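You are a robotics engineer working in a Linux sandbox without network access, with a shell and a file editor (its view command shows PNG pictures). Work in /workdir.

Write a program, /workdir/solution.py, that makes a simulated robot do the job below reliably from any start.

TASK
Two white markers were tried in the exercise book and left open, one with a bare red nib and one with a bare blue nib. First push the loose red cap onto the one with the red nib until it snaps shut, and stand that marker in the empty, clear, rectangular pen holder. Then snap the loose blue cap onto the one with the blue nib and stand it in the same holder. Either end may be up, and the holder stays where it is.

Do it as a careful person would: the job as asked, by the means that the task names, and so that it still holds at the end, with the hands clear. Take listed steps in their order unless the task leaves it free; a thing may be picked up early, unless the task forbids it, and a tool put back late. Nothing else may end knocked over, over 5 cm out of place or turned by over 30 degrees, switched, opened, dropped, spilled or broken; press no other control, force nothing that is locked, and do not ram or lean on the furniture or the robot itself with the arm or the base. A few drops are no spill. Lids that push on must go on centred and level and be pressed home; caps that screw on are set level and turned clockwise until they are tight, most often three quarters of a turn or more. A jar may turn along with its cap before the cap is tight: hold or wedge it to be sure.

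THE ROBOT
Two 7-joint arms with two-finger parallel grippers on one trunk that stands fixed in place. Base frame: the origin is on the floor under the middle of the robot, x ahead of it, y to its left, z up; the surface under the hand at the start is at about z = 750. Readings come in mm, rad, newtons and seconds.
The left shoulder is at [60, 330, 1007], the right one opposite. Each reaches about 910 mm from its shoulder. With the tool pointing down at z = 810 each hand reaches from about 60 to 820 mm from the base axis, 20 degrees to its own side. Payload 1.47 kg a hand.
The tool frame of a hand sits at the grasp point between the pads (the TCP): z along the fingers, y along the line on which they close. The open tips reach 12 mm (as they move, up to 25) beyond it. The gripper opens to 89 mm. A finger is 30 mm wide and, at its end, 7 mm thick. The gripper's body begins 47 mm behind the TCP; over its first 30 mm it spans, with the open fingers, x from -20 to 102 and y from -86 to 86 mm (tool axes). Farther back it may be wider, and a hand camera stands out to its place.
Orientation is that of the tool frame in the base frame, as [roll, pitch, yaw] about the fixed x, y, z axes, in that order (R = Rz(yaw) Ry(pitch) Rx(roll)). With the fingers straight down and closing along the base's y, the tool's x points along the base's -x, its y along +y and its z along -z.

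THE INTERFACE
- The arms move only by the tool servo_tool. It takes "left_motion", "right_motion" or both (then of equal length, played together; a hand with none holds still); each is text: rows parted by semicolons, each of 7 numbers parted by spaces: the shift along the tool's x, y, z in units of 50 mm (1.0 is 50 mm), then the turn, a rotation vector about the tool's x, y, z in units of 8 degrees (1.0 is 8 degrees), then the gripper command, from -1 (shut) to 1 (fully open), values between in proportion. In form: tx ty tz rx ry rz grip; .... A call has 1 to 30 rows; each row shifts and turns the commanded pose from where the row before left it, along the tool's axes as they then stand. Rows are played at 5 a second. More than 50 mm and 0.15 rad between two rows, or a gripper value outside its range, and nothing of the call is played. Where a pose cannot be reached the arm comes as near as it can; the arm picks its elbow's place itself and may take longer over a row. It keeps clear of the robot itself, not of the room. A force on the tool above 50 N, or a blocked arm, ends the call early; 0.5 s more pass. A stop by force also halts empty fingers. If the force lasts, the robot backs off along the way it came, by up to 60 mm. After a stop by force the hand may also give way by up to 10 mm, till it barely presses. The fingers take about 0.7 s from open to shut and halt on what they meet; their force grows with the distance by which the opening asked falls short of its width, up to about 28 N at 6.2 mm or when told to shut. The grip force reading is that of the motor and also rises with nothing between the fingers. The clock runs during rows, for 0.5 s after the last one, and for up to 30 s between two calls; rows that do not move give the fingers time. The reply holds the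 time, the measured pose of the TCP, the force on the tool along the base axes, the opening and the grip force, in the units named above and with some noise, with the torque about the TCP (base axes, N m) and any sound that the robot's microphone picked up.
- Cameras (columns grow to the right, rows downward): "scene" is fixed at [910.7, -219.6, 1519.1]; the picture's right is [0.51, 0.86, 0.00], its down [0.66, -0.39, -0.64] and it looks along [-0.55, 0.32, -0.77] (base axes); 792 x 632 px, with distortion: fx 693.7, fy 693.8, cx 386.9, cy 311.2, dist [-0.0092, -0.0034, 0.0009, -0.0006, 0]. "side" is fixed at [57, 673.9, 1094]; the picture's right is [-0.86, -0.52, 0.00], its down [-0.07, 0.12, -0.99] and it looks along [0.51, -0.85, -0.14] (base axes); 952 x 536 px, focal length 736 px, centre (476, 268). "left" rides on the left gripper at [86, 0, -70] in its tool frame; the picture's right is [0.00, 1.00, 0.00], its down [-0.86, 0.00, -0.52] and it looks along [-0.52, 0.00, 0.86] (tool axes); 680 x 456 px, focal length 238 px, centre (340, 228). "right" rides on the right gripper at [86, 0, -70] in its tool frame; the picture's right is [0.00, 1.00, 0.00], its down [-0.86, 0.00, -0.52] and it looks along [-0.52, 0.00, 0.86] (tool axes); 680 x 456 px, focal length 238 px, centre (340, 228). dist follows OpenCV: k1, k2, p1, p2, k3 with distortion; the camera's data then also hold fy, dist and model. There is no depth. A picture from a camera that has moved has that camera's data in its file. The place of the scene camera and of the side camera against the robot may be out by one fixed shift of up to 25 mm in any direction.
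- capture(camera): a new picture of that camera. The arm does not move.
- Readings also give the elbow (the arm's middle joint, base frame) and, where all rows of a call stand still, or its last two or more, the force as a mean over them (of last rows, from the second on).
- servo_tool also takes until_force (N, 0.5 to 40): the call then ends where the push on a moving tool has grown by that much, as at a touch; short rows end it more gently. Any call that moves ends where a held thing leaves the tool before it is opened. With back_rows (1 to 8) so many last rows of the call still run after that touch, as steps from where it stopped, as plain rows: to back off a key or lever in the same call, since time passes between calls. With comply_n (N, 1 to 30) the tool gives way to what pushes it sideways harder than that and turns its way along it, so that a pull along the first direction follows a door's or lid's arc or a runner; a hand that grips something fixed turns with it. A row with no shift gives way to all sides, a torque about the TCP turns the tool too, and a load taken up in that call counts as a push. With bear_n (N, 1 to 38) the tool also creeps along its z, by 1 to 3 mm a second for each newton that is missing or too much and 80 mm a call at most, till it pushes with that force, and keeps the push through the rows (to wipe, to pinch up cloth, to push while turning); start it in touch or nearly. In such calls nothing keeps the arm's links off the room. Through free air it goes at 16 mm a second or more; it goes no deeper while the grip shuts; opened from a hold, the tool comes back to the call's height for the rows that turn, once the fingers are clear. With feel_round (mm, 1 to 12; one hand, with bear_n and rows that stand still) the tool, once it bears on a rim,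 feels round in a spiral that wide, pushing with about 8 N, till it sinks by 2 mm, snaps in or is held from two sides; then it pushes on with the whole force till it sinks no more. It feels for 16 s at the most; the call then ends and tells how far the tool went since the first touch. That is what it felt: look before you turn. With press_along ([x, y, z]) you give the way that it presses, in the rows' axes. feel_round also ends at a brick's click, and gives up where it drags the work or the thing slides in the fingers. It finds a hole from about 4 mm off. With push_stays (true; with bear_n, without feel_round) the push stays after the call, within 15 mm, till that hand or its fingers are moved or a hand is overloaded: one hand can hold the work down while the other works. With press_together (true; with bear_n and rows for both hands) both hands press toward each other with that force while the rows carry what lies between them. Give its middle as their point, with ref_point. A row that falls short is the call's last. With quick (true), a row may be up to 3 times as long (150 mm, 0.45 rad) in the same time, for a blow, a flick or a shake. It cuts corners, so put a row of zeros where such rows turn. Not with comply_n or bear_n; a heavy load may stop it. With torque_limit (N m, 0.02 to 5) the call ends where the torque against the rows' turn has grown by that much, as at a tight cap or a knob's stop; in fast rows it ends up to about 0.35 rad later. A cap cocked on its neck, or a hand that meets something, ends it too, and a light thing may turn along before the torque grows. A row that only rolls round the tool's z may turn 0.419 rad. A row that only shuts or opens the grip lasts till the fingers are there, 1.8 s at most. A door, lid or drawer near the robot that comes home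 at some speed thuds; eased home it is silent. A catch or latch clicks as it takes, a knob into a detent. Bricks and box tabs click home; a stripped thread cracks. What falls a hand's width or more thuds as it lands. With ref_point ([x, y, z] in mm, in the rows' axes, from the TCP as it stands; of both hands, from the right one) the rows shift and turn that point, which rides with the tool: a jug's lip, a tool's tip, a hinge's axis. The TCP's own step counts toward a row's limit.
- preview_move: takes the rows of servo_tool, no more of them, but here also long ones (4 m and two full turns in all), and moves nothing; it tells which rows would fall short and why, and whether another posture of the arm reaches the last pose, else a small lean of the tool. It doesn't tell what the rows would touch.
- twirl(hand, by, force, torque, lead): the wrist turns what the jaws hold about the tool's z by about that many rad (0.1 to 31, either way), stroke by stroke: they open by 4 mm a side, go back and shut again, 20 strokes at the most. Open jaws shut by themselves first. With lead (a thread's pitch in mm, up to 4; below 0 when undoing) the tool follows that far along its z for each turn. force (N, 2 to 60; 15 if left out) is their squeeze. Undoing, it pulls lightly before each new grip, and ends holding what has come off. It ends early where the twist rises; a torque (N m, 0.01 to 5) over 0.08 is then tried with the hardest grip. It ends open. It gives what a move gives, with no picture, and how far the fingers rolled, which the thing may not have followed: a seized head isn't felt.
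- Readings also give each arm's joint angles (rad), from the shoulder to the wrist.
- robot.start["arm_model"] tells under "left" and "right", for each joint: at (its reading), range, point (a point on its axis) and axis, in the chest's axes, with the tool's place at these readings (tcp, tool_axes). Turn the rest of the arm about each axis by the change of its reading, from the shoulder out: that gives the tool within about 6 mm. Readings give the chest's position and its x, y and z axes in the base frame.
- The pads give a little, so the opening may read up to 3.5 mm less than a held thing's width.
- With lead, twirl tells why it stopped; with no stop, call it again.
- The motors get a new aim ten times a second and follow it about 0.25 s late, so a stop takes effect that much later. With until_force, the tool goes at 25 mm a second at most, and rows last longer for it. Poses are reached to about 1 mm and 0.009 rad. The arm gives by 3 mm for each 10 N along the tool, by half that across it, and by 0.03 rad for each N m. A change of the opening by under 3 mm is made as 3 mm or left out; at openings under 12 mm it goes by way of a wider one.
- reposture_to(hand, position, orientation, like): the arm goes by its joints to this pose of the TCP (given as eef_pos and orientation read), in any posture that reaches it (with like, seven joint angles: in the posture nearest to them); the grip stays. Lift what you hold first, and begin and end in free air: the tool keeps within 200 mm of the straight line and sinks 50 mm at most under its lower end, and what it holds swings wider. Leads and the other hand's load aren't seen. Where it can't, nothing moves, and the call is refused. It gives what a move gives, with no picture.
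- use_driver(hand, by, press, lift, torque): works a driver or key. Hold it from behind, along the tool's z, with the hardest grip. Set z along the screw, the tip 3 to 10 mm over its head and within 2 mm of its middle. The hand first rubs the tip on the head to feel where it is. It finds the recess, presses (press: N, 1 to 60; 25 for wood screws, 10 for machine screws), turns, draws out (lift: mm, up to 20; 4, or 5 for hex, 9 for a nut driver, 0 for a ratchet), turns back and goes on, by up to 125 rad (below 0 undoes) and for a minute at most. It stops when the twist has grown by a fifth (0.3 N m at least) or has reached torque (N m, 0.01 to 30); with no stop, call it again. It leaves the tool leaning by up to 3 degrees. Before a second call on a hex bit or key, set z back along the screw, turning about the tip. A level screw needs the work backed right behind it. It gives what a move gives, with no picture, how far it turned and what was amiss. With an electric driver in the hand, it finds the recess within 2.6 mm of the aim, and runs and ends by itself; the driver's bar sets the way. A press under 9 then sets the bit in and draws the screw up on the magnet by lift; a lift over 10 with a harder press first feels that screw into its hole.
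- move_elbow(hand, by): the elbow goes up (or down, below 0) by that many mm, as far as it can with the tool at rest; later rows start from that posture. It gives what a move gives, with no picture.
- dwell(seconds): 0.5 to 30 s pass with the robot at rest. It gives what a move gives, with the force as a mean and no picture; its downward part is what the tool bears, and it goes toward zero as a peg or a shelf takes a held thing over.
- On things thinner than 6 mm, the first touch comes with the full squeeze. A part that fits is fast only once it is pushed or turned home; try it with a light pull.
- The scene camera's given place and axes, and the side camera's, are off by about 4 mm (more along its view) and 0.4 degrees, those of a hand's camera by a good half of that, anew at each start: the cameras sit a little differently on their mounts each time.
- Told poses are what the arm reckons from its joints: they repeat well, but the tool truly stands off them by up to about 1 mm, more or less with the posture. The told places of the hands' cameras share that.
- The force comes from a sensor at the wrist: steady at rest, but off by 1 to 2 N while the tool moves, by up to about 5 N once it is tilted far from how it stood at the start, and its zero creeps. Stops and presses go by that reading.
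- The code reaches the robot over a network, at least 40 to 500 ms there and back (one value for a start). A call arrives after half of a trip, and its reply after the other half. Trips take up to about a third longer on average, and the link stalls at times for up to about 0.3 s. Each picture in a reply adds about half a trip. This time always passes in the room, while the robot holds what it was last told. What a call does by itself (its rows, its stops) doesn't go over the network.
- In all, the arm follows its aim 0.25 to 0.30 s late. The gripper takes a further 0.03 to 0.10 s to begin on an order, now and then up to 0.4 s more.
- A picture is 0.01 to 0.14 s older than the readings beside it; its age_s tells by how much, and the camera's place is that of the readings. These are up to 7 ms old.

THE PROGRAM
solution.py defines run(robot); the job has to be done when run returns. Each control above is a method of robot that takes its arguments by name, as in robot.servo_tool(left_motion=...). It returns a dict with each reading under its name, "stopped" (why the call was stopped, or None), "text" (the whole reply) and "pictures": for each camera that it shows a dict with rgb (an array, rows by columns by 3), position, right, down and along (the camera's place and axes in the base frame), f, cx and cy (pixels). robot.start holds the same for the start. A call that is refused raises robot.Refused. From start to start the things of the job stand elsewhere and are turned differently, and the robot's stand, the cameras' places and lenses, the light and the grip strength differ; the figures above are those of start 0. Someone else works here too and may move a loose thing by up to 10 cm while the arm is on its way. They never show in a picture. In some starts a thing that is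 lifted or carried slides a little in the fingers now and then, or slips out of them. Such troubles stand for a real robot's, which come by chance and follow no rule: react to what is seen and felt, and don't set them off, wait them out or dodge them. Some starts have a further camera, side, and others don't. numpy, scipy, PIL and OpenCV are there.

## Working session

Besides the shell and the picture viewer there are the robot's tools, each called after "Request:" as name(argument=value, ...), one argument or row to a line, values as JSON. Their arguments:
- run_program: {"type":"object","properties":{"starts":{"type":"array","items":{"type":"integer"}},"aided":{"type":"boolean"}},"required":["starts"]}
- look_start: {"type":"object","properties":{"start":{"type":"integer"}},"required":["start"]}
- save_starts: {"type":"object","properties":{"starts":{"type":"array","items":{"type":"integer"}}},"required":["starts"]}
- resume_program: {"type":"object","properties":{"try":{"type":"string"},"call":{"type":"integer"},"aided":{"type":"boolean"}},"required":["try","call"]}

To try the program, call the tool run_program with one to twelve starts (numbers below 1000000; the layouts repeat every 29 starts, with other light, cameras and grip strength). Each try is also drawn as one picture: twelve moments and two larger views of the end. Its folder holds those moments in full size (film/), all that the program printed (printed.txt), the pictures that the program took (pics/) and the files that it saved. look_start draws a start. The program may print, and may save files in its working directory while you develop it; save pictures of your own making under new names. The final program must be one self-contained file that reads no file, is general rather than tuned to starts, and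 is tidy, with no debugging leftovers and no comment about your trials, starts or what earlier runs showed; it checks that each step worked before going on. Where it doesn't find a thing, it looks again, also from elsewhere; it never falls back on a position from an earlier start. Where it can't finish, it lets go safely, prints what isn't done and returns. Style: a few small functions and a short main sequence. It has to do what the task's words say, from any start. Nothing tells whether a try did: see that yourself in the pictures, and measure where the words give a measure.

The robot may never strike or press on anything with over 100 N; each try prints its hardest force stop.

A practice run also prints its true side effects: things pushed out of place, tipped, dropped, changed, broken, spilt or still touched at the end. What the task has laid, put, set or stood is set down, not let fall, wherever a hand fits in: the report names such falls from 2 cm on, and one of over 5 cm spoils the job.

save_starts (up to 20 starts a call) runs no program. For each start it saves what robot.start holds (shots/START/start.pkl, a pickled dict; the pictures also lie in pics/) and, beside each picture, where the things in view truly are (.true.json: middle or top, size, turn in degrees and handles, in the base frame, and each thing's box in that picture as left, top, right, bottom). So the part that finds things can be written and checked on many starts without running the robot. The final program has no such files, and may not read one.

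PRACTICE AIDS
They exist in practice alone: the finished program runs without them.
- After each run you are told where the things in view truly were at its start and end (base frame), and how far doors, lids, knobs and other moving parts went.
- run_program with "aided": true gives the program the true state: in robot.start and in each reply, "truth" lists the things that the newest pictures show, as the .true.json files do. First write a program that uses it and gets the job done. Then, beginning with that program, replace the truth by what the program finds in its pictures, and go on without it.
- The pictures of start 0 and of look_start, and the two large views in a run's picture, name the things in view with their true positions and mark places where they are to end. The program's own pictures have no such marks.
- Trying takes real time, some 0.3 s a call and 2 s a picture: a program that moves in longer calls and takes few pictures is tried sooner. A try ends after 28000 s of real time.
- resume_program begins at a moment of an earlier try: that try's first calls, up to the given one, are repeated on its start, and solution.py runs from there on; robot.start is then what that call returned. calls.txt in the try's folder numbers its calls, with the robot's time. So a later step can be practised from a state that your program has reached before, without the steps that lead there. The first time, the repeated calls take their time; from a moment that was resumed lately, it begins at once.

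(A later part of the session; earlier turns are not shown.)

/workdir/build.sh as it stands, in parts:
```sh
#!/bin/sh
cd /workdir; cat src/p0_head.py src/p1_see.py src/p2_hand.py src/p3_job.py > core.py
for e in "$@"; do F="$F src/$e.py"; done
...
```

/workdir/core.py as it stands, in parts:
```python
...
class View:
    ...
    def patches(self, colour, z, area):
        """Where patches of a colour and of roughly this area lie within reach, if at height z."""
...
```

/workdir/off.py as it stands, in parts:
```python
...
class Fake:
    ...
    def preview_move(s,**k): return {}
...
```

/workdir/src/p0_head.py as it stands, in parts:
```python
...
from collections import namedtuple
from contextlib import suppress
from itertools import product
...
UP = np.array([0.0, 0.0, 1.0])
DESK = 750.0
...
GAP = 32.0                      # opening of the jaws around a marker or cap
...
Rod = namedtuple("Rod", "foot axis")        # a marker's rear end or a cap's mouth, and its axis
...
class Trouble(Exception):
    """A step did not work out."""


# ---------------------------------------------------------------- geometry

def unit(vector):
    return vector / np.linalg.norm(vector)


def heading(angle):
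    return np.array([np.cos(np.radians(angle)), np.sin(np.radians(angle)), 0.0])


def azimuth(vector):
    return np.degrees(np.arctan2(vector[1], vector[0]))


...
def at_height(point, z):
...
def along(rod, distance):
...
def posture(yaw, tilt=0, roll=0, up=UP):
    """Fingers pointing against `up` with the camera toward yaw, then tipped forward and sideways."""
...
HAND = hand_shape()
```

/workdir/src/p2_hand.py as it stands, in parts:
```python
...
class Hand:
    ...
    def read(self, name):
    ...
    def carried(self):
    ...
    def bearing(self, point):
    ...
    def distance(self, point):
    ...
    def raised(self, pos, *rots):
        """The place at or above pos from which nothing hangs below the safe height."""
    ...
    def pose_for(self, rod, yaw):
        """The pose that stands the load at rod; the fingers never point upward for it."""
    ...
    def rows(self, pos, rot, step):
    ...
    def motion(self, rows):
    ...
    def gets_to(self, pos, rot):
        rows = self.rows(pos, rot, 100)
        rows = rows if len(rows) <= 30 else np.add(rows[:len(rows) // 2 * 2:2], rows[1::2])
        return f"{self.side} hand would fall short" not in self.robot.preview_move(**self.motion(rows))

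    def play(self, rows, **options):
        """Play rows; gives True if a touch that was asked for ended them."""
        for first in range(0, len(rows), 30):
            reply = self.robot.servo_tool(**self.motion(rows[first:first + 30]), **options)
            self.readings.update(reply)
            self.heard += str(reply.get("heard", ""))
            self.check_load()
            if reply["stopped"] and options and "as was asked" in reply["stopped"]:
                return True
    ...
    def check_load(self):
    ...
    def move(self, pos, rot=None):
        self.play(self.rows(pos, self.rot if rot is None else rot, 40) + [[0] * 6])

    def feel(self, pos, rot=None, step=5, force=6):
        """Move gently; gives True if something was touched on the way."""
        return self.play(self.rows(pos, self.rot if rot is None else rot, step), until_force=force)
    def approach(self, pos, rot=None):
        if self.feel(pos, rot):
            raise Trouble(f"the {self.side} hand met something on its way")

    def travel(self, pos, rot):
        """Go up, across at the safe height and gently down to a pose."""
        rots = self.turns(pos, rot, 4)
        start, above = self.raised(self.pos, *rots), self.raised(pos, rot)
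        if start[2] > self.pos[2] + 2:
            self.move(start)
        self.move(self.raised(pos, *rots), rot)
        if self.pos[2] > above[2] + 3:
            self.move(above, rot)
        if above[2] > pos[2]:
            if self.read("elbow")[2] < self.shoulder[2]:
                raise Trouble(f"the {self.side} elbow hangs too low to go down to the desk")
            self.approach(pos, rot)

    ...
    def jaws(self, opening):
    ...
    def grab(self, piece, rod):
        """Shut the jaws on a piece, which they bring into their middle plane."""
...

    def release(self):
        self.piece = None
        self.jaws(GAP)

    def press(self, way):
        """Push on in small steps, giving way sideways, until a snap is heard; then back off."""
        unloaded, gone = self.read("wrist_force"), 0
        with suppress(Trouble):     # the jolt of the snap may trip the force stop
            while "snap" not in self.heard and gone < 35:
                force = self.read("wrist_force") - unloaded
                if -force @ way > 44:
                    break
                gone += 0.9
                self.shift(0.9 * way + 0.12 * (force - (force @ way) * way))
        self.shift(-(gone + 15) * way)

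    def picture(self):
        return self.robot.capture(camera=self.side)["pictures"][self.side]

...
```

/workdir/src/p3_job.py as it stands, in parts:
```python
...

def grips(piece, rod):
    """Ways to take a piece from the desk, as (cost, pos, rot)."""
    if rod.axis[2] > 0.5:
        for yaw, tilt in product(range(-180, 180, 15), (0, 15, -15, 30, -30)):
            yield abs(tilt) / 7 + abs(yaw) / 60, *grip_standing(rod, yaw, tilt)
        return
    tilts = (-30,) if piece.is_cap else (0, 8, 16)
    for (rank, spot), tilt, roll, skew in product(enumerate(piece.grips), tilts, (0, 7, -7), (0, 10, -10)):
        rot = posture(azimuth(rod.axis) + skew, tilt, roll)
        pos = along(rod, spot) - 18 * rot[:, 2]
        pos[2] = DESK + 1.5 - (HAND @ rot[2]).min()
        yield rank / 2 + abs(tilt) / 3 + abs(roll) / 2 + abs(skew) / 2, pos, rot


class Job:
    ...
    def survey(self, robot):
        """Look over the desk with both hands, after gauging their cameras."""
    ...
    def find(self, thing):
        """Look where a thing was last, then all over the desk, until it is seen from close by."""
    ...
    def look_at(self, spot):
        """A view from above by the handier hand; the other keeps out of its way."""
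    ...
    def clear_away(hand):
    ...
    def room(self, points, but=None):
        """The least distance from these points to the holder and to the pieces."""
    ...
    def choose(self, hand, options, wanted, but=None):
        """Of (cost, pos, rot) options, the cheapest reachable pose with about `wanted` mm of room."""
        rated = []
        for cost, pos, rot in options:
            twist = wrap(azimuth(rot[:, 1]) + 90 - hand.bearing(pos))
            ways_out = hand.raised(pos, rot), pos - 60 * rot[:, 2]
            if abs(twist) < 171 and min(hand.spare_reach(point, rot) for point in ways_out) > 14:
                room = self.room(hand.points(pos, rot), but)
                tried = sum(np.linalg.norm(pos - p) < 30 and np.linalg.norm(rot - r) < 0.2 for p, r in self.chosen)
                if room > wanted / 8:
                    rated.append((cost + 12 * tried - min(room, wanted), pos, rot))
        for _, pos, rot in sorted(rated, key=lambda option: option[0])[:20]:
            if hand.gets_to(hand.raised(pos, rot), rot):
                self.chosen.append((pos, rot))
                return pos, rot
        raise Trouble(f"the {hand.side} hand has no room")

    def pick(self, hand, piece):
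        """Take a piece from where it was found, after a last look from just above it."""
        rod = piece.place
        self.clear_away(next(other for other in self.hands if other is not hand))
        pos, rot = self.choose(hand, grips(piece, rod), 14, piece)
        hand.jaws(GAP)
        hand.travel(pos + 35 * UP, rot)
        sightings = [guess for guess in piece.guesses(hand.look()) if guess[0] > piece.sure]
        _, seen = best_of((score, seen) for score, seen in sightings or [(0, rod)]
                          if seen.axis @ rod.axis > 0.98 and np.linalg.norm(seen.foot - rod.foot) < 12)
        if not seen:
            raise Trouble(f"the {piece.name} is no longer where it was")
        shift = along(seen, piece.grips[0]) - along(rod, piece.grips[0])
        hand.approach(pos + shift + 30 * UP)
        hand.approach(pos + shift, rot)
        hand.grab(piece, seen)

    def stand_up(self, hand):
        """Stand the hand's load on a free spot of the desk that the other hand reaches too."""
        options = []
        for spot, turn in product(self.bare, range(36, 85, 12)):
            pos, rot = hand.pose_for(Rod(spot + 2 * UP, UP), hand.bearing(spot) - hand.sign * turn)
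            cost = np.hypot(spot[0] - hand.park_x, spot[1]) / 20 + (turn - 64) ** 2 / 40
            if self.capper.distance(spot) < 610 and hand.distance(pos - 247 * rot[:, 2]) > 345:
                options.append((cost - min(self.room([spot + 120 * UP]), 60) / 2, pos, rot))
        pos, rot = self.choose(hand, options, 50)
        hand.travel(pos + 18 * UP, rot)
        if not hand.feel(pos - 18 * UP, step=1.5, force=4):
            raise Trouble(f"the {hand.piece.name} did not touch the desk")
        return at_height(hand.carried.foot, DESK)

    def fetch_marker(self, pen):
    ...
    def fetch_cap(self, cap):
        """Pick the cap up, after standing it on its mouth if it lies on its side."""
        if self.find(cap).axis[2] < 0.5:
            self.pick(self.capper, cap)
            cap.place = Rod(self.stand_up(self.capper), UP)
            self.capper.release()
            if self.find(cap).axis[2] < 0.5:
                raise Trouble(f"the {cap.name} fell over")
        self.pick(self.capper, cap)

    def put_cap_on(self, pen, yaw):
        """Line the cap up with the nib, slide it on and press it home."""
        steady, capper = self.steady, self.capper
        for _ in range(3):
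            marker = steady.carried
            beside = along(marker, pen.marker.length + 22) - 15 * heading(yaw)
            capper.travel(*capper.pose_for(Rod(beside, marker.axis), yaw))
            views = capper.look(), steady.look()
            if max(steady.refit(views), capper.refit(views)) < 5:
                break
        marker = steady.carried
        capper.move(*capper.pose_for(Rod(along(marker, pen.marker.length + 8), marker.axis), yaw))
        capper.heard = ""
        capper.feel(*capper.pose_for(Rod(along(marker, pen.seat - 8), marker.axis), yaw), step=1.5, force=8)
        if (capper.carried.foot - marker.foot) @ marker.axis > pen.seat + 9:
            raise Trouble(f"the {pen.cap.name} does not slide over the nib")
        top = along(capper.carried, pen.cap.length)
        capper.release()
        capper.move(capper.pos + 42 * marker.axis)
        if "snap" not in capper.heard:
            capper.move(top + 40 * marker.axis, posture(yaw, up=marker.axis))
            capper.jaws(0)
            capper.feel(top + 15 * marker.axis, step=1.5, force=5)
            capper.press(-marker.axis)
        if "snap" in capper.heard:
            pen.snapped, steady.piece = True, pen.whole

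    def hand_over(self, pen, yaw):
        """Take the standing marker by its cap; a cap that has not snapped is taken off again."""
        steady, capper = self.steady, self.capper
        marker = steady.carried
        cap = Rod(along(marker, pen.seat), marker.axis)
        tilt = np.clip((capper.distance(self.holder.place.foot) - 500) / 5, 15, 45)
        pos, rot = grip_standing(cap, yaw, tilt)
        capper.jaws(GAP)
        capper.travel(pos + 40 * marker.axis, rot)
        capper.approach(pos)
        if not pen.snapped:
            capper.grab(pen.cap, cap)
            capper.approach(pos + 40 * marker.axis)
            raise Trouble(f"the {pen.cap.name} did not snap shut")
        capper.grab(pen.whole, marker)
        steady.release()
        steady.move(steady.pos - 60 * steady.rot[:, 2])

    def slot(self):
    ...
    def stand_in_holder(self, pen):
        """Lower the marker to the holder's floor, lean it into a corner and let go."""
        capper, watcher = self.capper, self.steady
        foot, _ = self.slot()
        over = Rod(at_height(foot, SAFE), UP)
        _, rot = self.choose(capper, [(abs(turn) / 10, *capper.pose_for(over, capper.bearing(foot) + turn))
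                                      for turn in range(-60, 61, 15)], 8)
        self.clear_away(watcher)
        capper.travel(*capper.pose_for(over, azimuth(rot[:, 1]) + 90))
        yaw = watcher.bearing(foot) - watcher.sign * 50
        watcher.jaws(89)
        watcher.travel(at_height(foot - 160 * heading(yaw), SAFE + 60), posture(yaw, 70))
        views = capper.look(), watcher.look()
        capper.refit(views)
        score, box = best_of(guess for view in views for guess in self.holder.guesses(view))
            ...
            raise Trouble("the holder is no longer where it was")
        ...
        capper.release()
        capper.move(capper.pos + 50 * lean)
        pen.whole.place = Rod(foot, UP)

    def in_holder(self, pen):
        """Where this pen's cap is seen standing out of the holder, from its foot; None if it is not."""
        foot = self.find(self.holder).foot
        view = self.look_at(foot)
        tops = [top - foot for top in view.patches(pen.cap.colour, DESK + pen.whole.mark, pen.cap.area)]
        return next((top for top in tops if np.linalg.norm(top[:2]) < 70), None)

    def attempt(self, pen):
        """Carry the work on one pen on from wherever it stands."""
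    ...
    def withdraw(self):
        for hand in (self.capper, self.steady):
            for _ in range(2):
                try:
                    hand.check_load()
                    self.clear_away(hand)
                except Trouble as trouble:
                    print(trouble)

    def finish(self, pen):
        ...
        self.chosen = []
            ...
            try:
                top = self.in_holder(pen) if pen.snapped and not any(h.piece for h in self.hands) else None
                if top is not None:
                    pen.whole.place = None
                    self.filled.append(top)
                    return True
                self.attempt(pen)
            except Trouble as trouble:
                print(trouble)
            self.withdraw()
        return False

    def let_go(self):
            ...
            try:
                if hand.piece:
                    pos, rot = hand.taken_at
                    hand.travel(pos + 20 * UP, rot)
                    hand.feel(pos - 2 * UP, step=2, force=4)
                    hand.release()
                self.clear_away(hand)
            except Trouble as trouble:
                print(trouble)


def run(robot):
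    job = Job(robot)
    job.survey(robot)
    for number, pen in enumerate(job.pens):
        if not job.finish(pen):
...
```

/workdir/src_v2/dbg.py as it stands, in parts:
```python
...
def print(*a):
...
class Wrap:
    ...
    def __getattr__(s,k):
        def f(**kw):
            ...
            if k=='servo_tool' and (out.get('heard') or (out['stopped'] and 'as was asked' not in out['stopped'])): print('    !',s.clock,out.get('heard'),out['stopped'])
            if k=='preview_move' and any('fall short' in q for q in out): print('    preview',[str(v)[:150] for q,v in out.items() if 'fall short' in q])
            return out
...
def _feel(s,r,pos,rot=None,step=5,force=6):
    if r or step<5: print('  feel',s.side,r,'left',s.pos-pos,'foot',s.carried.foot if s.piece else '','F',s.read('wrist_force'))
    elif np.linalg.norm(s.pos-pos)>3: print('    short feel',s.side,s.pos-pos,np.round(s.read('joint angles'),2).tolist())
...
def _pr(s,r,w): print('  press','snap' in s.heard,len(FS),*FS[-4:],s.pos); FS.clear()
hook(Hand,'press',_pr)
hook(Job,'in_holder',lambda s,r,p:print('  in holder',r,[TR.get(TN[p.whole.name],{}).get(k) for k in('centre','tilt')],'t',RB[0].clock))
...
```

```bash
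cd /workdir && rm -rf src_v3 && cp -r src src_v3 && python - <<'E'
import re
def sub(path,old,new):
    s=open(path).read(); assert s.count(old)==1,(path,old,s.count(old)); open(path,'w').write(s.replace(old,new))
H='src/p2_hand.py'; J='src/p3_job.py'
sub(H,'''        return f"{self.side} hand would fall short" not in self.robot.preview_move(**self.motion(rows))

    def play(self, rows, **options):
        """Play rows; gives True if a touch that was asked for ended them."""
        for first in range(0, len(rows), 30):
            reply = self.robot.servo_tool(**self.motion(rows[first:first + 30]), **options)
            self.readings.update(reply)
            self.heard += str(reply.get("heard", ""))
            self.check_load()
''','''        return f"{self.side} hand would fall short" not in self.call("preview_move", **self.motion(rows))

    def call(self, tool, **arguments):
        try:
            reply = getattr(self.robot, tool)(**arguments)
        except self.robot.Refused as refusal:
            raise Trouble(refusal) from refusal
        self.readings.update(reply)
        self.heard += str(reply.get("heard", ""))
        self.check_load()
        return reply

    def play(self, rows, **options):
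        """Play rows; gives True if a touch that was asked for ended them."""
        for first in range(0, len(rows), 30):
            reply = self.call("servo_tool", **self.motion(rows[first:first + 30]), **options)
''')
sub(H,'''        self.play(self.rows(pos, self.rot if rot is None else rot, 40) + [[0] * 6])
''','''        self.play(self.rows(pos, self.rot if rot is None else rot, 40) + [[0] * 6])
        if np.linalg.norm(self.pos - pos) > 15:
            raise Trouble(f"the {self.side} hand fell short")
''')
sub(H,'''        if self.feel(pos, rot):
            raise Trouble(f"the {self.side} hand met something on its way")
''','''        if self.feel(pos, rot) or np.linalg.norm(self.pos - pos) > 10:
            raise Trouble(f"the {self.side} hand met something on its way")
''')
sub(H,'''        """Go up, across at the safe height and gently down to a pose."""''','''        """Go up, across at the safe height and, with the elbow raised, gently down to a pose."""''')
sub(H,'''        self.move(self.raised(pos, *rots), rot)
''','''        self.move(self.raised(pos, *rots), rot)
        self.call("move_elbow", hand=self.side, by=400)
''')
sub(H,'''            if self.read("elbow")[2] < self.shoulder[2]:
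                raise Trouble(f"the {self.side} elbow hangs too low to go down to the desk")
''','''            if self.read("elbow")[2] < self.shoulder[2] or self.read("joint angles")[5] < 0:
                raise Trouble(f"the {self.side} arm hangs too low to go down to the desk")
''')
sub(H,'''    def press(self, way):''','''    def seek(self, way):
        """Bear lightly on a rim and feel round for the way in."""
        with suppress(Trouble):     # the search always ends in a stop
            self.play([[0] * 6] * 2, bear_n=8, feel_round=5, press_along=(way @ self.rot).tolist())

    def press(self, way):''')
sub(H,'''self.robot.capture(camera=self.side)["pictures"]''','''self.call("capture", camera=self.side)["pictures"]''')

sub(J,'''    """Ways to take a piece from the desk, as (cost, pos, rot)."""''','''    """Ways to take a piece from the desk so that it can be stood upright, as (cost, pos, rot)."""''')
sub(J,'''def grips(piece, rod):''','''def grip_lying(rod, spot, skew, tilt, roll):
    """The pose that takes a lying piece with the fingertips just clear of the desk."""
    rot = posture(azimuth(rod.axis) + skew, tilt, roll)
    return at_height(along(rod, spot) - 18 * rot[:, 2], DESK + 1.5 - (HAND @ rot[2]).min()), rot


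def grips(piece, rod):''')
sub(J,'''        rot = posture(azimuth(rod.axis) + skew, tilt, roll)
        pos = along(rod, spot) - 18 * rot[:, 2]
        pos[2] = DESK + 1.5 - (HAND @ rot[2]).min()
        yield rank / 2 + abs(tilt) / 3 + abs(roll) / 2 + abs(skew) / 2, pos, rot
''','''        yield rank / 2 + abs(tilt) / 3 + (abs(roll) + abs(skew)) / 2, *grip_lying(rod, spot, skew, tilt, roll)


def makeshift_grips(piece, rod):
    """Ways to take a lying piece that are only good for moving it elsewhere."""
    for part, skew, tilt, roll in product((0.2, 0.5, 0.7), (0, 180), range(-45, 46, 15), (0, 10, -10, 20, -20)):
        yield abs(tilt) / 10 + abs(roll) / 3, *grip_lying(rod, part * piece.length, skew, tilt, roll)
''')
sub(J,'''        for _, pos, rot in sorted(rated, key=lambda option: option[0])[:20]:
            if hand.gets_to(hand.raised(pos, rot), rot):
                self.chosen.append((pos, rot))
                return pos, rot
        raise Trouble(f"the {hand.side} hand has no room")

    def pick(self, hand, piece):
        """Take a piece from where it was found, after a last look from just above it."""
        rod = piece.place
        self.clear_away(next(other for other in self.hands if other is not hand))
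        pos, rot = self.choose(hand, grips(piece, rod), 14, piece)
        hand.jaws(GAP)
''','''        for _, pos, rot in sorted(rated, key=lambda option: option[0])[:20]:
            if hand.gets_to(hand.raised(pos, rot), rot):
                self.chosen.append((pos, rot))
                return pos, rot
        raise NoRoom(f"the {hand.side} hand has no room")

    def pick(self, hand, piece):
        """Take a piece from where it was found; one that lies badly is first laid elsewhere."""
        self.clear_away(next(other for other in self.hands if other is not hand))
        try:
            pose = self.choose(hand, grips(piece, piece.place), 14, piece)
        except NoRoom:
            self.take(hand, piece, *self.choose(hand, makeshift_grips(piece, piece.place), 14, piece))
            self.lay_down(hand)
            pose = self.choose(hand, grips(piece, self.find(piece)), 14, piece)
        self.take(hand, piece, *pose)

    @staticmethod
    def take(hand, piece, pos, rot):
        """Grip a piece at a pose, after a last look from just above it."""
        rod = piece.place
        hand.jaws(GAP)
''')
sub(J,'''    def stand_up(self, hand):
        """Stand the hand's load on a free spot of the desk that the other hand reaches too."""
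        options = []
        for spot, turn in product(self.bare, range(36, 85, 12)):
            pos, rot = hand.pose_for(Rod(spot + 2 * UP, UP), hand.bearing(spot) - hand.sign * turn)
            cost = np.hypot(spot[0] - hand.park_x, spot[1]) / 20 + (turn - 64) ** 2 / 40
            if self.capper.distance(spot) < 610 and hand.distance(pos - 247 * rot[:, 2]) > 345:
                options.append((cost - min(self.room([spot + 120 * UP]), 60) / 2, pos, rot))
        pos, rot = self.choose(hand, options, 50)
        hand.travel(pos + 18 * UP, rot)
        if not hand.feel(pos - 18 * UP, step=1.5, force=4):
            raise Trouble(f"the {hand.piece.name} did not touch the desk")
        return at_height(hand.carried.foot, DESK)
''','''    def set_down(self, hand, options):
        """Lower the hand's load till it touches the desk, in the best of these poses."""
        pos, rot = self.choose(hand, options, 50)
        hand.travel(pos + 18 * UP, rot)
        if not hand.feel(pos - 18 * UP, step=1.5, force=4):
            raise Trouble(f"the {hand.piece.name} did not touch the desk")

    def lay_down(self, hand):
        """Lay the hand's load on a free spot, along the desk's edge, and let go."""
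        options, (pos, rot) = [], hand.taken_at
        for spot, yaw in product(self.bare, (90, -90)):
            turned = posture(yaw) @ posture(azimuth(hand.carried.axis)).T @ rot
            options.append((np.hypot(spot[0] - hand.park_x, spot[1] / 4) / 4, at_height(spot, pos[2]), turned))
        self.set_down(hand, options)
        hand.release()

    def stand_up(self, hand):
        """Stand the hand's load on a free spot of the desk that the other hand reaches too."""
        options = []
        for spot, turn in product(self.bare, range(36, 85, 12)):
            pos, rot = hand.pose_for(Rod(spot + 2 * UP, UP), hand.bearing(spot) - hand.sign * turn)
            cost = np.hypot(spot[0] - hand.park_x, spot[1]) / 20 + (turn - 64) ** 2 / 40
            if self.capper.distance(spot) < 610 and hand.distance(pos - 247 * rot[:, 2]) > 345:
                options.append((cost - min(self.room([spot + 120 * UP]), 60) / 2, pos, rot))
        self.set_down(hand, options)
''')
sub(J,'''            cap.place = Rod(self.stand_up(self.capper), UP)
            self.capper.release()
''','''            self.stand_up(self.capper)
            self.capper.release()
''')
sub(H,'''    def release(self):
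        self.piece = None
''','''    def release(self):
        self.piece.place, self.piece = self.carried, None
''')
sub(J,'''        if (capper.carried.foot - marker.foot) @ marker.axis > pen.seat + 9:
            raise Trouble(f"the {pen.cap.name} does not slide over the nib")
        top = along(capper.carried, pen.cap.length)
        capper.release()
''','''        if gap() > 9:
            capper.seek(-marker.axis)
        if gap() > 9:
            raise Trouble(f"the {pen.cap.name} does not slide over the nib")
        top = along(marker, pen.seat + gap() + pen.cap.length)
        capper.release()
        pen.cap.place = None
''')
sub(J,'''        """Line the cap up with the nib, slide it on and press it home."""
        steady, capper = self.steady, self.capper
''','''        """Line the cap up with the nib, slide it on and press it home."""
        def gap():
            return (capper.carried.foot - marker.foot) @ marker.axis - pen.seat

        steady, capper = self.steady, self.capper
''')
sub(J,'''        capper.grab(pen.whole, marker)
        steady.release()
''','''        steady.piece = None
        capper.grab(pen.whole, marker)
        steady.release()
''') if False else None
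sub(J,'''        capper.grab(pen.whole, marker)
        steady.release()
''','''        capper.grab(pen.whole, marker)
        steady.release()
        pen.whole.place = None
''')
sub(J,'''        capper.move(capper.pos + 50 * lean)
        pen.whole.place = Rod(foot, UP)
''','''        capper.move(capper.pos + 50 * lean)
''')
sub(J,'''        """Where this pen's cap is seen standing out of the holder, from its foot; None if it is not."""
        foot = self.find(self.holder).foot
        view = self.look_at(foot)
        tops = [top - foot for top in view.patches(pen.cap.colour, DESK + pen.whole.mark, pen.cap.area)]
        return next((top for top in tops if np.linalg.norm(top[:2]) < 70), None)
''','''        """Where two views agree that this pen's cap stands out of the holder, from its foot; else None."""
        foot = self.find(self.holder).foot
        views = [self.look_at(foot + side * heading(90)) for side in (-40, 40)]
        pairs = product(*(view.patches(pen.cap.colour, DESK + pen.whole.mark, pen.cap.area) for view in views))
        tops = [(a + b) / 2 - foot for a, b in pairs if np.linalg.norm(a - b) < 18]
        return next((top for top in tops if np.linalg.norm(top[:2]) < 70), None)
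''')
sub(J,'''        for hand in (self.capper, self.steady):
            for _ in range(2):
                try:
                    hand.check_load()
                    self.clear_away(hand)
                except Trouble as trouble:
                    print(trouble)
''','''        for hand in (self.capper, self.steady) * 2:
            with reported():
                hand.check_load()
                self.clear_away(hand)
''')
sub(J,'''            try:
                top = self.in_holder(pen) if pen.snapped and not any(h.piece for h in self.hands) else None
                if top is not None:
                    pen.whole.place = None
                    self.filled.append(top)
                    return True
                self.attempt(pen)
            except Trouble as trouble:
                print(trouble)
''','''            with reported():
                top = self.in_holder(pen) if pen.snapped and not any(h.piece for h in self.hands) else None
                if top is not None:
                    pen.whole.place = None
                    self.filled.append(top)
                    return True
                self.attempt(pen)
''')
sub(J,'''            try:
                if hand.piece:
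                    pos, rot = hand.taken_at
                    hand.travel(pos + 20 * UP, rot)
                    hand.feel(pos - 2 * UP, step=2, force=4)
                    hand.release()
                self.clear_away(hand)
            except Trouble as trouble:
                print(trouble)
''','''            with reported():
                if hand.piece:
                    pos, rot = hand.taken_at
                    hand.travel(hand.raised(pos, rot), rot)
                    hand.feel(pos - 2 * UP, step=3)
                    hand.release()
            self.withdraw()
''')
sub(J,'''    job.survey(robot)
''','''    for _ in range(3):
        with reported():
            job.survey(robot)
            break
''')
P='src/p0_head.py'
sub(P,'from contextlib import suppress','from contextlib import contextmanager, suppress')
sub(P,'''    """A step did not work out."""
''','''    """A step did not work out."""


class NoRoom(Trouble):
    """No pose both fits between the things on the desk and is within reach."""


@contextmanager
def reported():
    """Print a trouble and carry on."""
    try:
        yield
    except Trouble as trouble:
        print(trouble)
''')
E
sed -i "s/^hook(Hand,'press',_pr)/hook(Hand,'press',_pr)\nhook(Hand,'seek',lambda s,r,w:print('  seek',s.carried.foot,s.readings.get('the %s tool went since the first touch'%s.side)))\nhook(Job,'lay_down',lambda s,r,h:print('  laid down'))/" src/dbg.py
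python - <<'E'
s=open('/workdir/src/dbg.py').read()
s=s.replace("            if k=='preview_move'","            if k!='preview_move' and any('out of reach' in q for q in out): print('    reach',s.clock,[(q[:5],str(v)[:150]) for q,v in out.items() if 'out of reach' in q])\n            if k=='move_elbow' and out['stopped']: print('    elbow',out['stopped'])\n            if k=='preview_move'")
s=s.replace("print('  feel',s.side,r,'left',s.pos-pos,'foot',s.carried.foot if s.piece else '','F',s.read('wrist_force'))","print('  feel',s.side,r,'left',s.pos-pos,'foot',s.carried.foot if s.piece else '','F',s.read('wrist_force'),'el %.0f J7 %.2f'%(s.read('elbow')[2],s.read('joint angles')[6]))")
open('/workdir/src/dbg.py','w').write(s)
E
./build.sh dbg
```

```text
855 core.py
```

Request:
run_program(
  starts=[6,16,21,4,9,24],
  aided=true,
)

```text
start 6: the program ran to its end; ended at 626 s after 311 calls; force stops 0; side effects: none; picture: runs/023_start6/film.png
truly, at the start (base frame, mm): red whiteboard marker middle [520.0, -191.0, 758.0], turned 117.0 degrees; pen holder middle [525.0, -70.0, 801.0], turned 126.0 degrees; blue big-tank marker middle [433.0, -120.0, 759.0], turned 86.0 degrees; blue big-tank marker cap middle [430.0, 119.0, 769.0], turned -90.0 degrees; red whiteboard marker cap middle [550.0, 150.0, 768.0], turned -90.0 degrees; scale tare key middle [673.0, 285.0, 766.0], slid to -0.0 (shut 0.0, open 2.0)
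truly, at the end (base frame, mm): red whiteboard marker middle [527.0, -192.0, 758.0], turned 83.0 degrees; pen holder middle [525.0, -70.0, 801.0], turned 126.0 degrees; blue big-tank marker middle [433.0, -120.0, 759.0], turned 86.0 degrees; red whiteboard marker cap middle [557.0, 463.0, 757.0], turned -27.0 degrees; scale tare key middle [673.0, 285.0, 766.0], slid to -0.0 (shut 0.0, open 2.0); scale power key middle [688.0, 396.0, 766.0], slid to -0.0 (shut 0.0, open 2.0); blue big-tank marker cap middle [430.0, 120.0, 769.0], turned -90.0 degrees; desk scale middle [756.0, 329.0, 759.0], turned -98.0 degrees; charging pad middle [650.0, -535.0, 754.0], turned -90.0 degrees; exercise book's right page middle [757.0, -90.0, 754.0], its own corners [[644.0, -35.0, 752.0], [661.0, -171.0, 754.0], [870.0, -145.0, 753.0], [852.0, -8.0, 752.0]], 100% lying open; exercise book middle [757.0, -91.0, 752.0], turned -83.0 degrees; charging pad lead middle [750.0, -579.0, 752.0]; exercise book's left page middle [739.0, 49.0, 754.0], its own corners [[627.0, 104.0, 753.0], [644.0, -33.0, 752.0], [852.0, -6.0, 752.0], [835.0, 130.0, 756.0]], 100% lying open; game controller middle [862.0, -287.0, 768.0], turned -90.0 degrees; exercise book cover middle [740.0, 47.0, 752.0], turned to -0.0 degrees (shut 180.0, open 0.0); controller pairing button middle [890.0, -272.0, 786.0], slid to -0.0 (shut 0.0, open 2.0)
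truly, parts that move: scale tare key slides from 0 (shut) to 2 (open) mm: -0 at the start, -0 to -0 on the way, -0 at the end; controller pairing button slides from 0 (shut) to 2 (open) mm: -0 at the start, -0 to -0 on the way, -0 at the end; thumb stick turns from 0 (shut) to 20 (open) degrees: 0 at the start, 0 to 0 on the way, 0 at the end; scale power key slides from 0 (shut) to 2 (open) mm: -0 at the start, -0 to -0 on the way, -0 at the end; exercise book cover turns from 180 (shut) to 0 (open) degrees: 0 at the start, 0 to 0 on the way, -0 at the end

start 16: the program ran to its end; ended at 684 s after 342 calls; force stops 0; side effects: none; picture: runs/023_start16/film.png
truly, at the start (base frame, mm): red whiteboard marker middle [570.0, -191.0, 758.0], turned 117.0 degrees; pen holder middle [564.0, -83.0, 801.0], turned 32.0 degrees; blue big-tank marker middle [483.0, -120.0, 759.0], turned 86.0 degrees; blue big-tank marker cap middle [480.0, 119.0, 769.0], turned -90.0 degrees; red whiteboard marker cap middle [600.0, 150.0, 768.0], turned -90.0 degrees
truly, at the end (base frame, mm): red whiteboard marker middle [592.0, -80.0, 824.0], turned -98.0 degrees; pen holder middle [562.0, -83.0, 801.0], turned 32.0 degrees; blue big-tank marker middle [535.0, -88.0, 814.0], turned -103.0 degrees; blue big-tank marker cap middle [527.0, -85.0, 866.0], turned -132.0 degrees; red whiteboard marker cap middle [605.0, -81.0, 886.0], turned -123.0 degrees; scale tare key middle [723.0, 285.0, 766.0], slid to -0.0 (shut 0.0, open 2.0); scale power key middle [738.0, 396.0, 766.0], slid to -0.0 (shut 0.0, open 2.0); right desk drawer middle [579.0, -220.0, 652.0], slid to 0.0 (shut 0.0, open 320.0); charging pad middle [700.0, -535.0, 754.0],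 turned -90.0 degrees; desk scale middle [806.0, 329.0, 759.0], turned -98.0 degrees; exercise book's right page middle [807.0, -90.0, 754.0], its own corners [[694.0, -35.0, 752.0], [711.0, -171.0, 754.0], [920.0, -145.0, 753.0], [902.0, -8.0, 752.0]], 100% lying open; charging pad lead middle [800.0, -579.0, 752.0]; exercise book middle [807.0, -91.0, 752.0], turned -83.0 degrees; exercise book's left page middle [789.0, 49.0, 754.0], its own corners [[677.0, 104.0, 753.0], [694.0, -33.0, 752.0], [902.0, -6.0, 752.0], [885.0, 130.0, 756.0]], 100% lying open; exercise book cover middle [790.0, 47.0, 752.0], turned to 0.0 degrees (shut 180.0, open 0.0); game controller middle [912.0, -287.0, 768.0], turned -90.0 degrees
truly, parts that move: right desk drawer slides from 0 (shut) to 320 (open) mm: 0 at the start, 0 to 0 on the way, 0 at the end; scale tare key slides from 0 (shut) to 2 (open) mm: -0 at the start, -0 to -0 on the way, -0 at the end; scale power key slides from 0 (shut) to 2 (open) mm: -0 at the start, -0 to -0 on the way, -0 at the end; left desk drawer slides from 0 (shut) to 320 (open) mm: 0 at the start, 0 to 0 on the way, 0 at the end; exercise book cover turns from 180 (shut) to 0 (open) degrees: 0 at the start, 0 to 0 on the way, 0 at the end; controller back button slides from 0 (shut) to 2 (open) mm: -0 at the start, -0 to -0 on the way, -0 at the end; controller pairing button slides from 0 (shut) to 2 (open) mm: -0 at the start, -0 to -0 on the way, -0 at the end

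start 21: the program ran to its end; ended at 443 s after 267 calls; force stops 0; side effects: none; picture: runs/023_start21/film.png
truly, at the start (base frame, mm): red whiteboard marker middle [520.0, -191.0, 758.0], turned 117.0 degrees; pen holder middle [558.0, -26.0, 801.0], turned 45.0 degrees; blue big-tank marker middle [433.0, -120.0, 759.0], turned 86.0 degrees; blue big-tank marker cap middle [430.0, 119.0, 769.0], turned -90.0 degrees; red whiteboard marker cap middle [550.0, 150.0, 768.0], turned -90.0 degrees
truly, at the end (base frame, mm): red whiteboard marker middle [584.0, -15.0, 824.0], turned -90.0 degrees; pen holder middle [556.0, -27.0, 801.0], turned 46.0 degrees; blue big-tank marker middle [532.0, -39.0, 814.0], turned -98.0 degrees; scale tare key middle [673.0, 285.0, 766.0], slid to -0.0 (shut 0.0, open 2.0); scale power key middle [688.0, 396.0, 766.0], slid to -0.0 (shut 0.0, open 2.0); blue big-tank marker cap middle [522.0, -37.0, 865.0], turned -129.0 degrees; desk scale middle [756.0, 329.0, 759.0], turned -98.0 degrees; charging pad middle [650.0, -535.0, 754.0], turned -90.0 degrees; red whiteboard marker cap middle [597.0, -17.0, 886.0], turned -117.0 degrees; exercise book's right page middle [757.0, -90.0, 754.0], its own corners [[644.0, -35.0, 752.0], [661.0, -171.0, 754.0], [870.0, -145.0, 753.0], [852.0, -8.0, 752.0]], 100% lying open; exercise book middle [757.0, -91.0, 752.0], turned -83.0 degrees; charging pad lead middle [750.0, -579.0, 752.0]; game controller middle [862.0, -287.0, 768.0], turned -90.0 degrees; exercise book's left page middle [739.0, 49.0, 754.0], its own corners [[627.0, 104.0, 753.0], [644.0, -33.0, 752.0], [852.0, -6.0, 752.0], [835.0, 130.0, 756.0]], 100% lying open; exercise book cover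 middle [740.0, 47.0, 752.0], turned to 0.0 degrees (shut 180.0, open 0.0); small whiteboard middle [700.0, 660.0, 753.0], turned -87.0 degrees
truly, parts that move: scale tare key slides from 0 (shut) to 2 (open) mm: -0 at the start, -0 to -0 on the way, -0 at the end; scale power key slides from 0 (shut) to 2 (open) mm: -0 at the start, -0 to -0 on the way, -0 at the end; exercise book cover turns from 180 (shut) to 0 (open) degrees: 0 at the start, 0 to 0 on the way, 0 at the end

start 4: the program ran to its end; ended at 422 s after 258 calls; force stops 0; side effects: none; picture: runs/023_start4/film.png
truly, at the start (base frame, mm): red whiteboard marker middle [570.0, -241.0, 758.0], turned 117.0 degrees; pen holder middle [548.0, -2.0, 801.0], turned -107.0 degrees; blue big-tank marker middle [483.0, -170.0, 759.0], turned 86.0 degrees; blue big-tank marker cap middle [480.0, 69.0, 769.0], turned -90.0 degrees; red whiteboard marker cap middle [600.0, 100.0, 768.0], turned -90.0 degrees
truly, at the end (base frame, mm): red whiteboard marker middle [551.0, -31.0, 824.0], turned -97.0 degrees; pen holder middle [548.0, -1.0, 801.0], turned -108.0 degrees; blue big-tank marker middle [547.0, 27.0, 814.0], turned -93.0 degrees; scale power key middle [738.0, 346.0, 766.0], slid to -0.0 (shut 0.0, open 2.0); scale tare key middle [723.0, 235.0, 766.0], slid to -0.0 (shut 0.0, open 2.0); red whiteboard marker cap middle [558.0, -42.0, 886.0], turned -176.0 degrees; blue big-tank marker cap middle [541.0, 33.0, 866.0], turned -129.0 degrees; right desk drawer middle [579.0, -270.0, 652.0], slid to 0.0 (shut 0.0, open 320.0); desk scale middle [806.0, 279.0, 759.0], turned -98.0 degrees; charging pad middle [700.0, -585.0, 754.0], turned -90.0 degrees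; exercise book's right page middle [807.0, -140.0, 754.0], its own corners [[694.0, -85.0, 752.0], [711.0, -221.0, 754.0], [920.0, -195.0, 753.0], [902.0, -58.0, 752.0]], 100% lying open; exercise book middle [807.0, -141.0, 752.0], turned -83.0 degrees; small whiteboard middle [750.0, 610.0, 753.0], turned -87.0 degrees; game controller middle [912.0, -337.0, 768.0], turned -90.0 degrees; charging pad lead middle [800.0, -629.0, 752.0]; thumb stick middle [956.0, -324.0, 793.0], turned to 0.0 degrees (shut 0.0, open 20.0)
truly, parts that move: right desk drawer slides from 0 (shut) to 320 (open) mm: 0 at the start, 0 to 0 on the way, 0 at the end; scale power key slides from 0 (shut) to 2 (open) mm: -0 at the start, -0 to -0 on the way, -0 at the end; scale tare key slides from 0 (shut) to 2 (open) mm: -0 at the start, -0 to -0 on the way, -0 at the end; left desk drawer slides from 0 (shut) to 320 (open) mm: 0 at the start, 0 to 0 on the way, 0 at the end; exercise book cover turns from 180 (shut) to 0 (open) degrees: 0 at the start, 0 to 0 on the way, 0 at the end; thumb stick turns from 0 (shut) to 20 (open) degrees: 0 at the start, 0 to 0 on the way, 0 at the end

start 9: the program ran to its end; ended at 470 s after 266 calls; force stops 0; side effects: none; picture: runs/023_start9/film.png
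truly, at the start (base frame, mm): red whiteboard marker middle [620.0, -191.0, 758.0], turned 117.0 degrees; pen holder middle [624.0, 35.0, 801.0], turned -91.0 degrees; blue big-tank marker middle [533.0, -120.0, 759.0], turned 86.0 degrees; blue big-tank marker cap middle [530.0, 119.0, 769.0], turned -90.0 degrees
truly, at the end (base frame, mm): red whiteboard marker middle [635.0, 10.0, 824.0], turned -90.0 degrees; pen holder middle [623.0, 38.0, 801.0], turned -90.0 degrees; blue big-tank marker middle [613.0, 64.0, 814.0], turned -87.0 degrees; scale tare key middle [773.0, 285.0, 766.0], slid to -0.0 (shut 0.0, open 2.0); blue big-tank marker cap middle [606.0, 69.0, 866.0], turned -119.0 degrees; scale power key middle [788.0, 396.0, 766.0], slid to -0.0 (shut 0.0, open 2.0); desk scale middle [856.0, 330.0, 759.0], turned -98.0 degrees; charging pad middle [750.0, -535.0, 754.0], turned -90.0 degrees; red whiteboard marker cap middle [645.0, 1.0, 886.0], turned -164.0 degrees; exercise book's right page middle [857.0, -90.0, 754.0], its own corners [[744.0, -34.0, 752.0], [761.0, -171.0, 754.0], [970.0, -145.0, 753.0], [952.0, -8.0, 752.0]], 100% lying open; exercise book middle [857.0, -91.0, 752.0], turned -83.0 degrees; charging pad lead middle [851.0, -578.0, 752.0]; exercise book's left page middle [839.0, 49.0, 754.0], its own corners [[727.0, 104.0, 753.0], [744.0, -33.0, 752.0], [952.0, -6.0, 752.0], [935.0, 130.0, 756.0]], 100% lying open; game controller middle [962.0, -287.0, 768.0], turned -90.0 degrees; exercise book cover middle [840.0, 47.0, 752.0], turned to 0.0 degrees (shut 180.0, open 0.0); small whiteboard middle [800.0, 660.0, 753.0], turned -87.0 degrees
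truly, parts that move: right desk drawer slides from 0 (shut) to 320 (open) mm: 0 at the start, 0 to 0 on the way, 0 at the end; scale tare key slides from 0 (shut) to 2 (open) mm: -0 at the start, -0 to -0 on the way, -0 at the end; left desk drawer slides from 0 (shut) to 320 (open) mm: 0 at the start, 0 to 0 on the way, 0 at the end; exercise book cover turns from 180 (shut) to 0 (open) degrees: 0 at the start, 0 to 0 on the way, 0 at the end; scale power key slides from 0 (shut) to 2 (open) mm: -0 at the start, -0 to -0 on the way, -0 at the end; thumb stick turns from 0 (shut) to 20 (open) degrees: 0 at the start, 0 to 0 on the way, 0 at the end

start 24: the program ran to its end; ended at 461 s after 269 calls; force stops 0; side effects: none; picture: runs/023_start24/film.png
truly, at the start (base frame, mm): red whiteboard marker middle [570.0, -191.0, 758.0], turned 117.0 degrees; pen holder middle [638.0, 1.0, 801.0], turned 76.0 degrees; blue big-tank marker middle [483.0, -120.0, 759.0], turned 86.0 degrees; blue big-tank marker cap middle [480.0, 119.0, 769.0], turned -90.0 degrees; red whiteboard marker cap middle [600.0, 150.0, 768.0], turned -90.0 degrees
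truly, at the end (base frame, mm): red whiteboard marker middle [643.0, -29.0, 824.0], turned -91.0 degrees; pen holder middle [638.0, 2.0, 801.0], turned 76.0 degrees; blue big-tank marker middle [637.0, 29.0, 814.0], turned -89.0 degrees; scale tare key middle [723.0, 285.0, 766.0], slid to -0.0 (shut 0.0, open 2.0); scale power key middle [738.0, 396.0, 766.0], slid to -0.0 (shut 0.0, open 2.0); blue big-tank marker cap middle [628.0, 36.0, 865.0], turned -124.0 degrees; red whiteboard marker cap middle [651.0, -37.0, 886.0], turned -119.0 degrees; right desk drawer middle [579.0, -220.0, 652.0], slid to 0.0 (shut 0.0, open 320.0); charging pad middle [700.0, -535.0, 754.0], turned -90.0 degrees; desk scale middle [806.0, 329.0, 759.0], turned -98.0 degrees; left desk drawer middle [579.0, 500.0, 652.0], slid to 0.0 (shut 0.0, open 320.0); exercise book's right page middle [807.0, -90.0, 754.0], its own corners [[694.0, -35.0, 752.0], [711.0, -171.0, 754.0], [920.0, -145.0, 753.0], [902.0, -8.0, 752.0]], 100% lying open; charging pad lead middle [800.0, -579.0, 752.0]; exercise book middle [807.0, -91.0, 752.0], turned -83.0 degrees; controller back button middle [928.0, -287.0, 786.0], slid to -0.0 (shut 0.0, open 2.0); exercise book's left page middle [789.0, 49.0, 754.0], its own corners [[677.0, 104.0, 753.0], [694.0, -33.0, 752.0], [902.0, -6.0, 752.0], [885.0, 130.0, 756.0]], 100% lying open
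truly, parts that move: right desk drawer slides from 0 (shut) to 320 (open) mm: 0 at the start, 0 to 0 on the way, 0 at the end; controller back button slides from 0 (shut) to 2 (open) mm: -0 at the start, -0 to -0 on the way, -0 at the end; scale tare key slides from 0 (shut) to 2 (open) mm: -0 at the start, -0 to -0 on the way, -0 at the end; scale power key slides from 0 (shut) to 2 (open) mm: -0 at the start, -0 to -0 on the way, -0 at the end; left desk drawer slides from 0 (shut) to 320 (open) mm: 0 at the start, 0 to 0 on the way, 0 at the end; exercise book cover turns from 180 (shut) to 0 (open) degrees: 0 at the start, 0 to 0 on the way, 0 at the end; controller pairing button slides from 0 (shut) to 2 (open) mm: -0 at the start, -0 to -0 on the way, -0 at the end; thumb stick turns from 0 (shut) to 20 (open) degrees: 0 at the start, 0 to 0 on the way, 0 at the end
```

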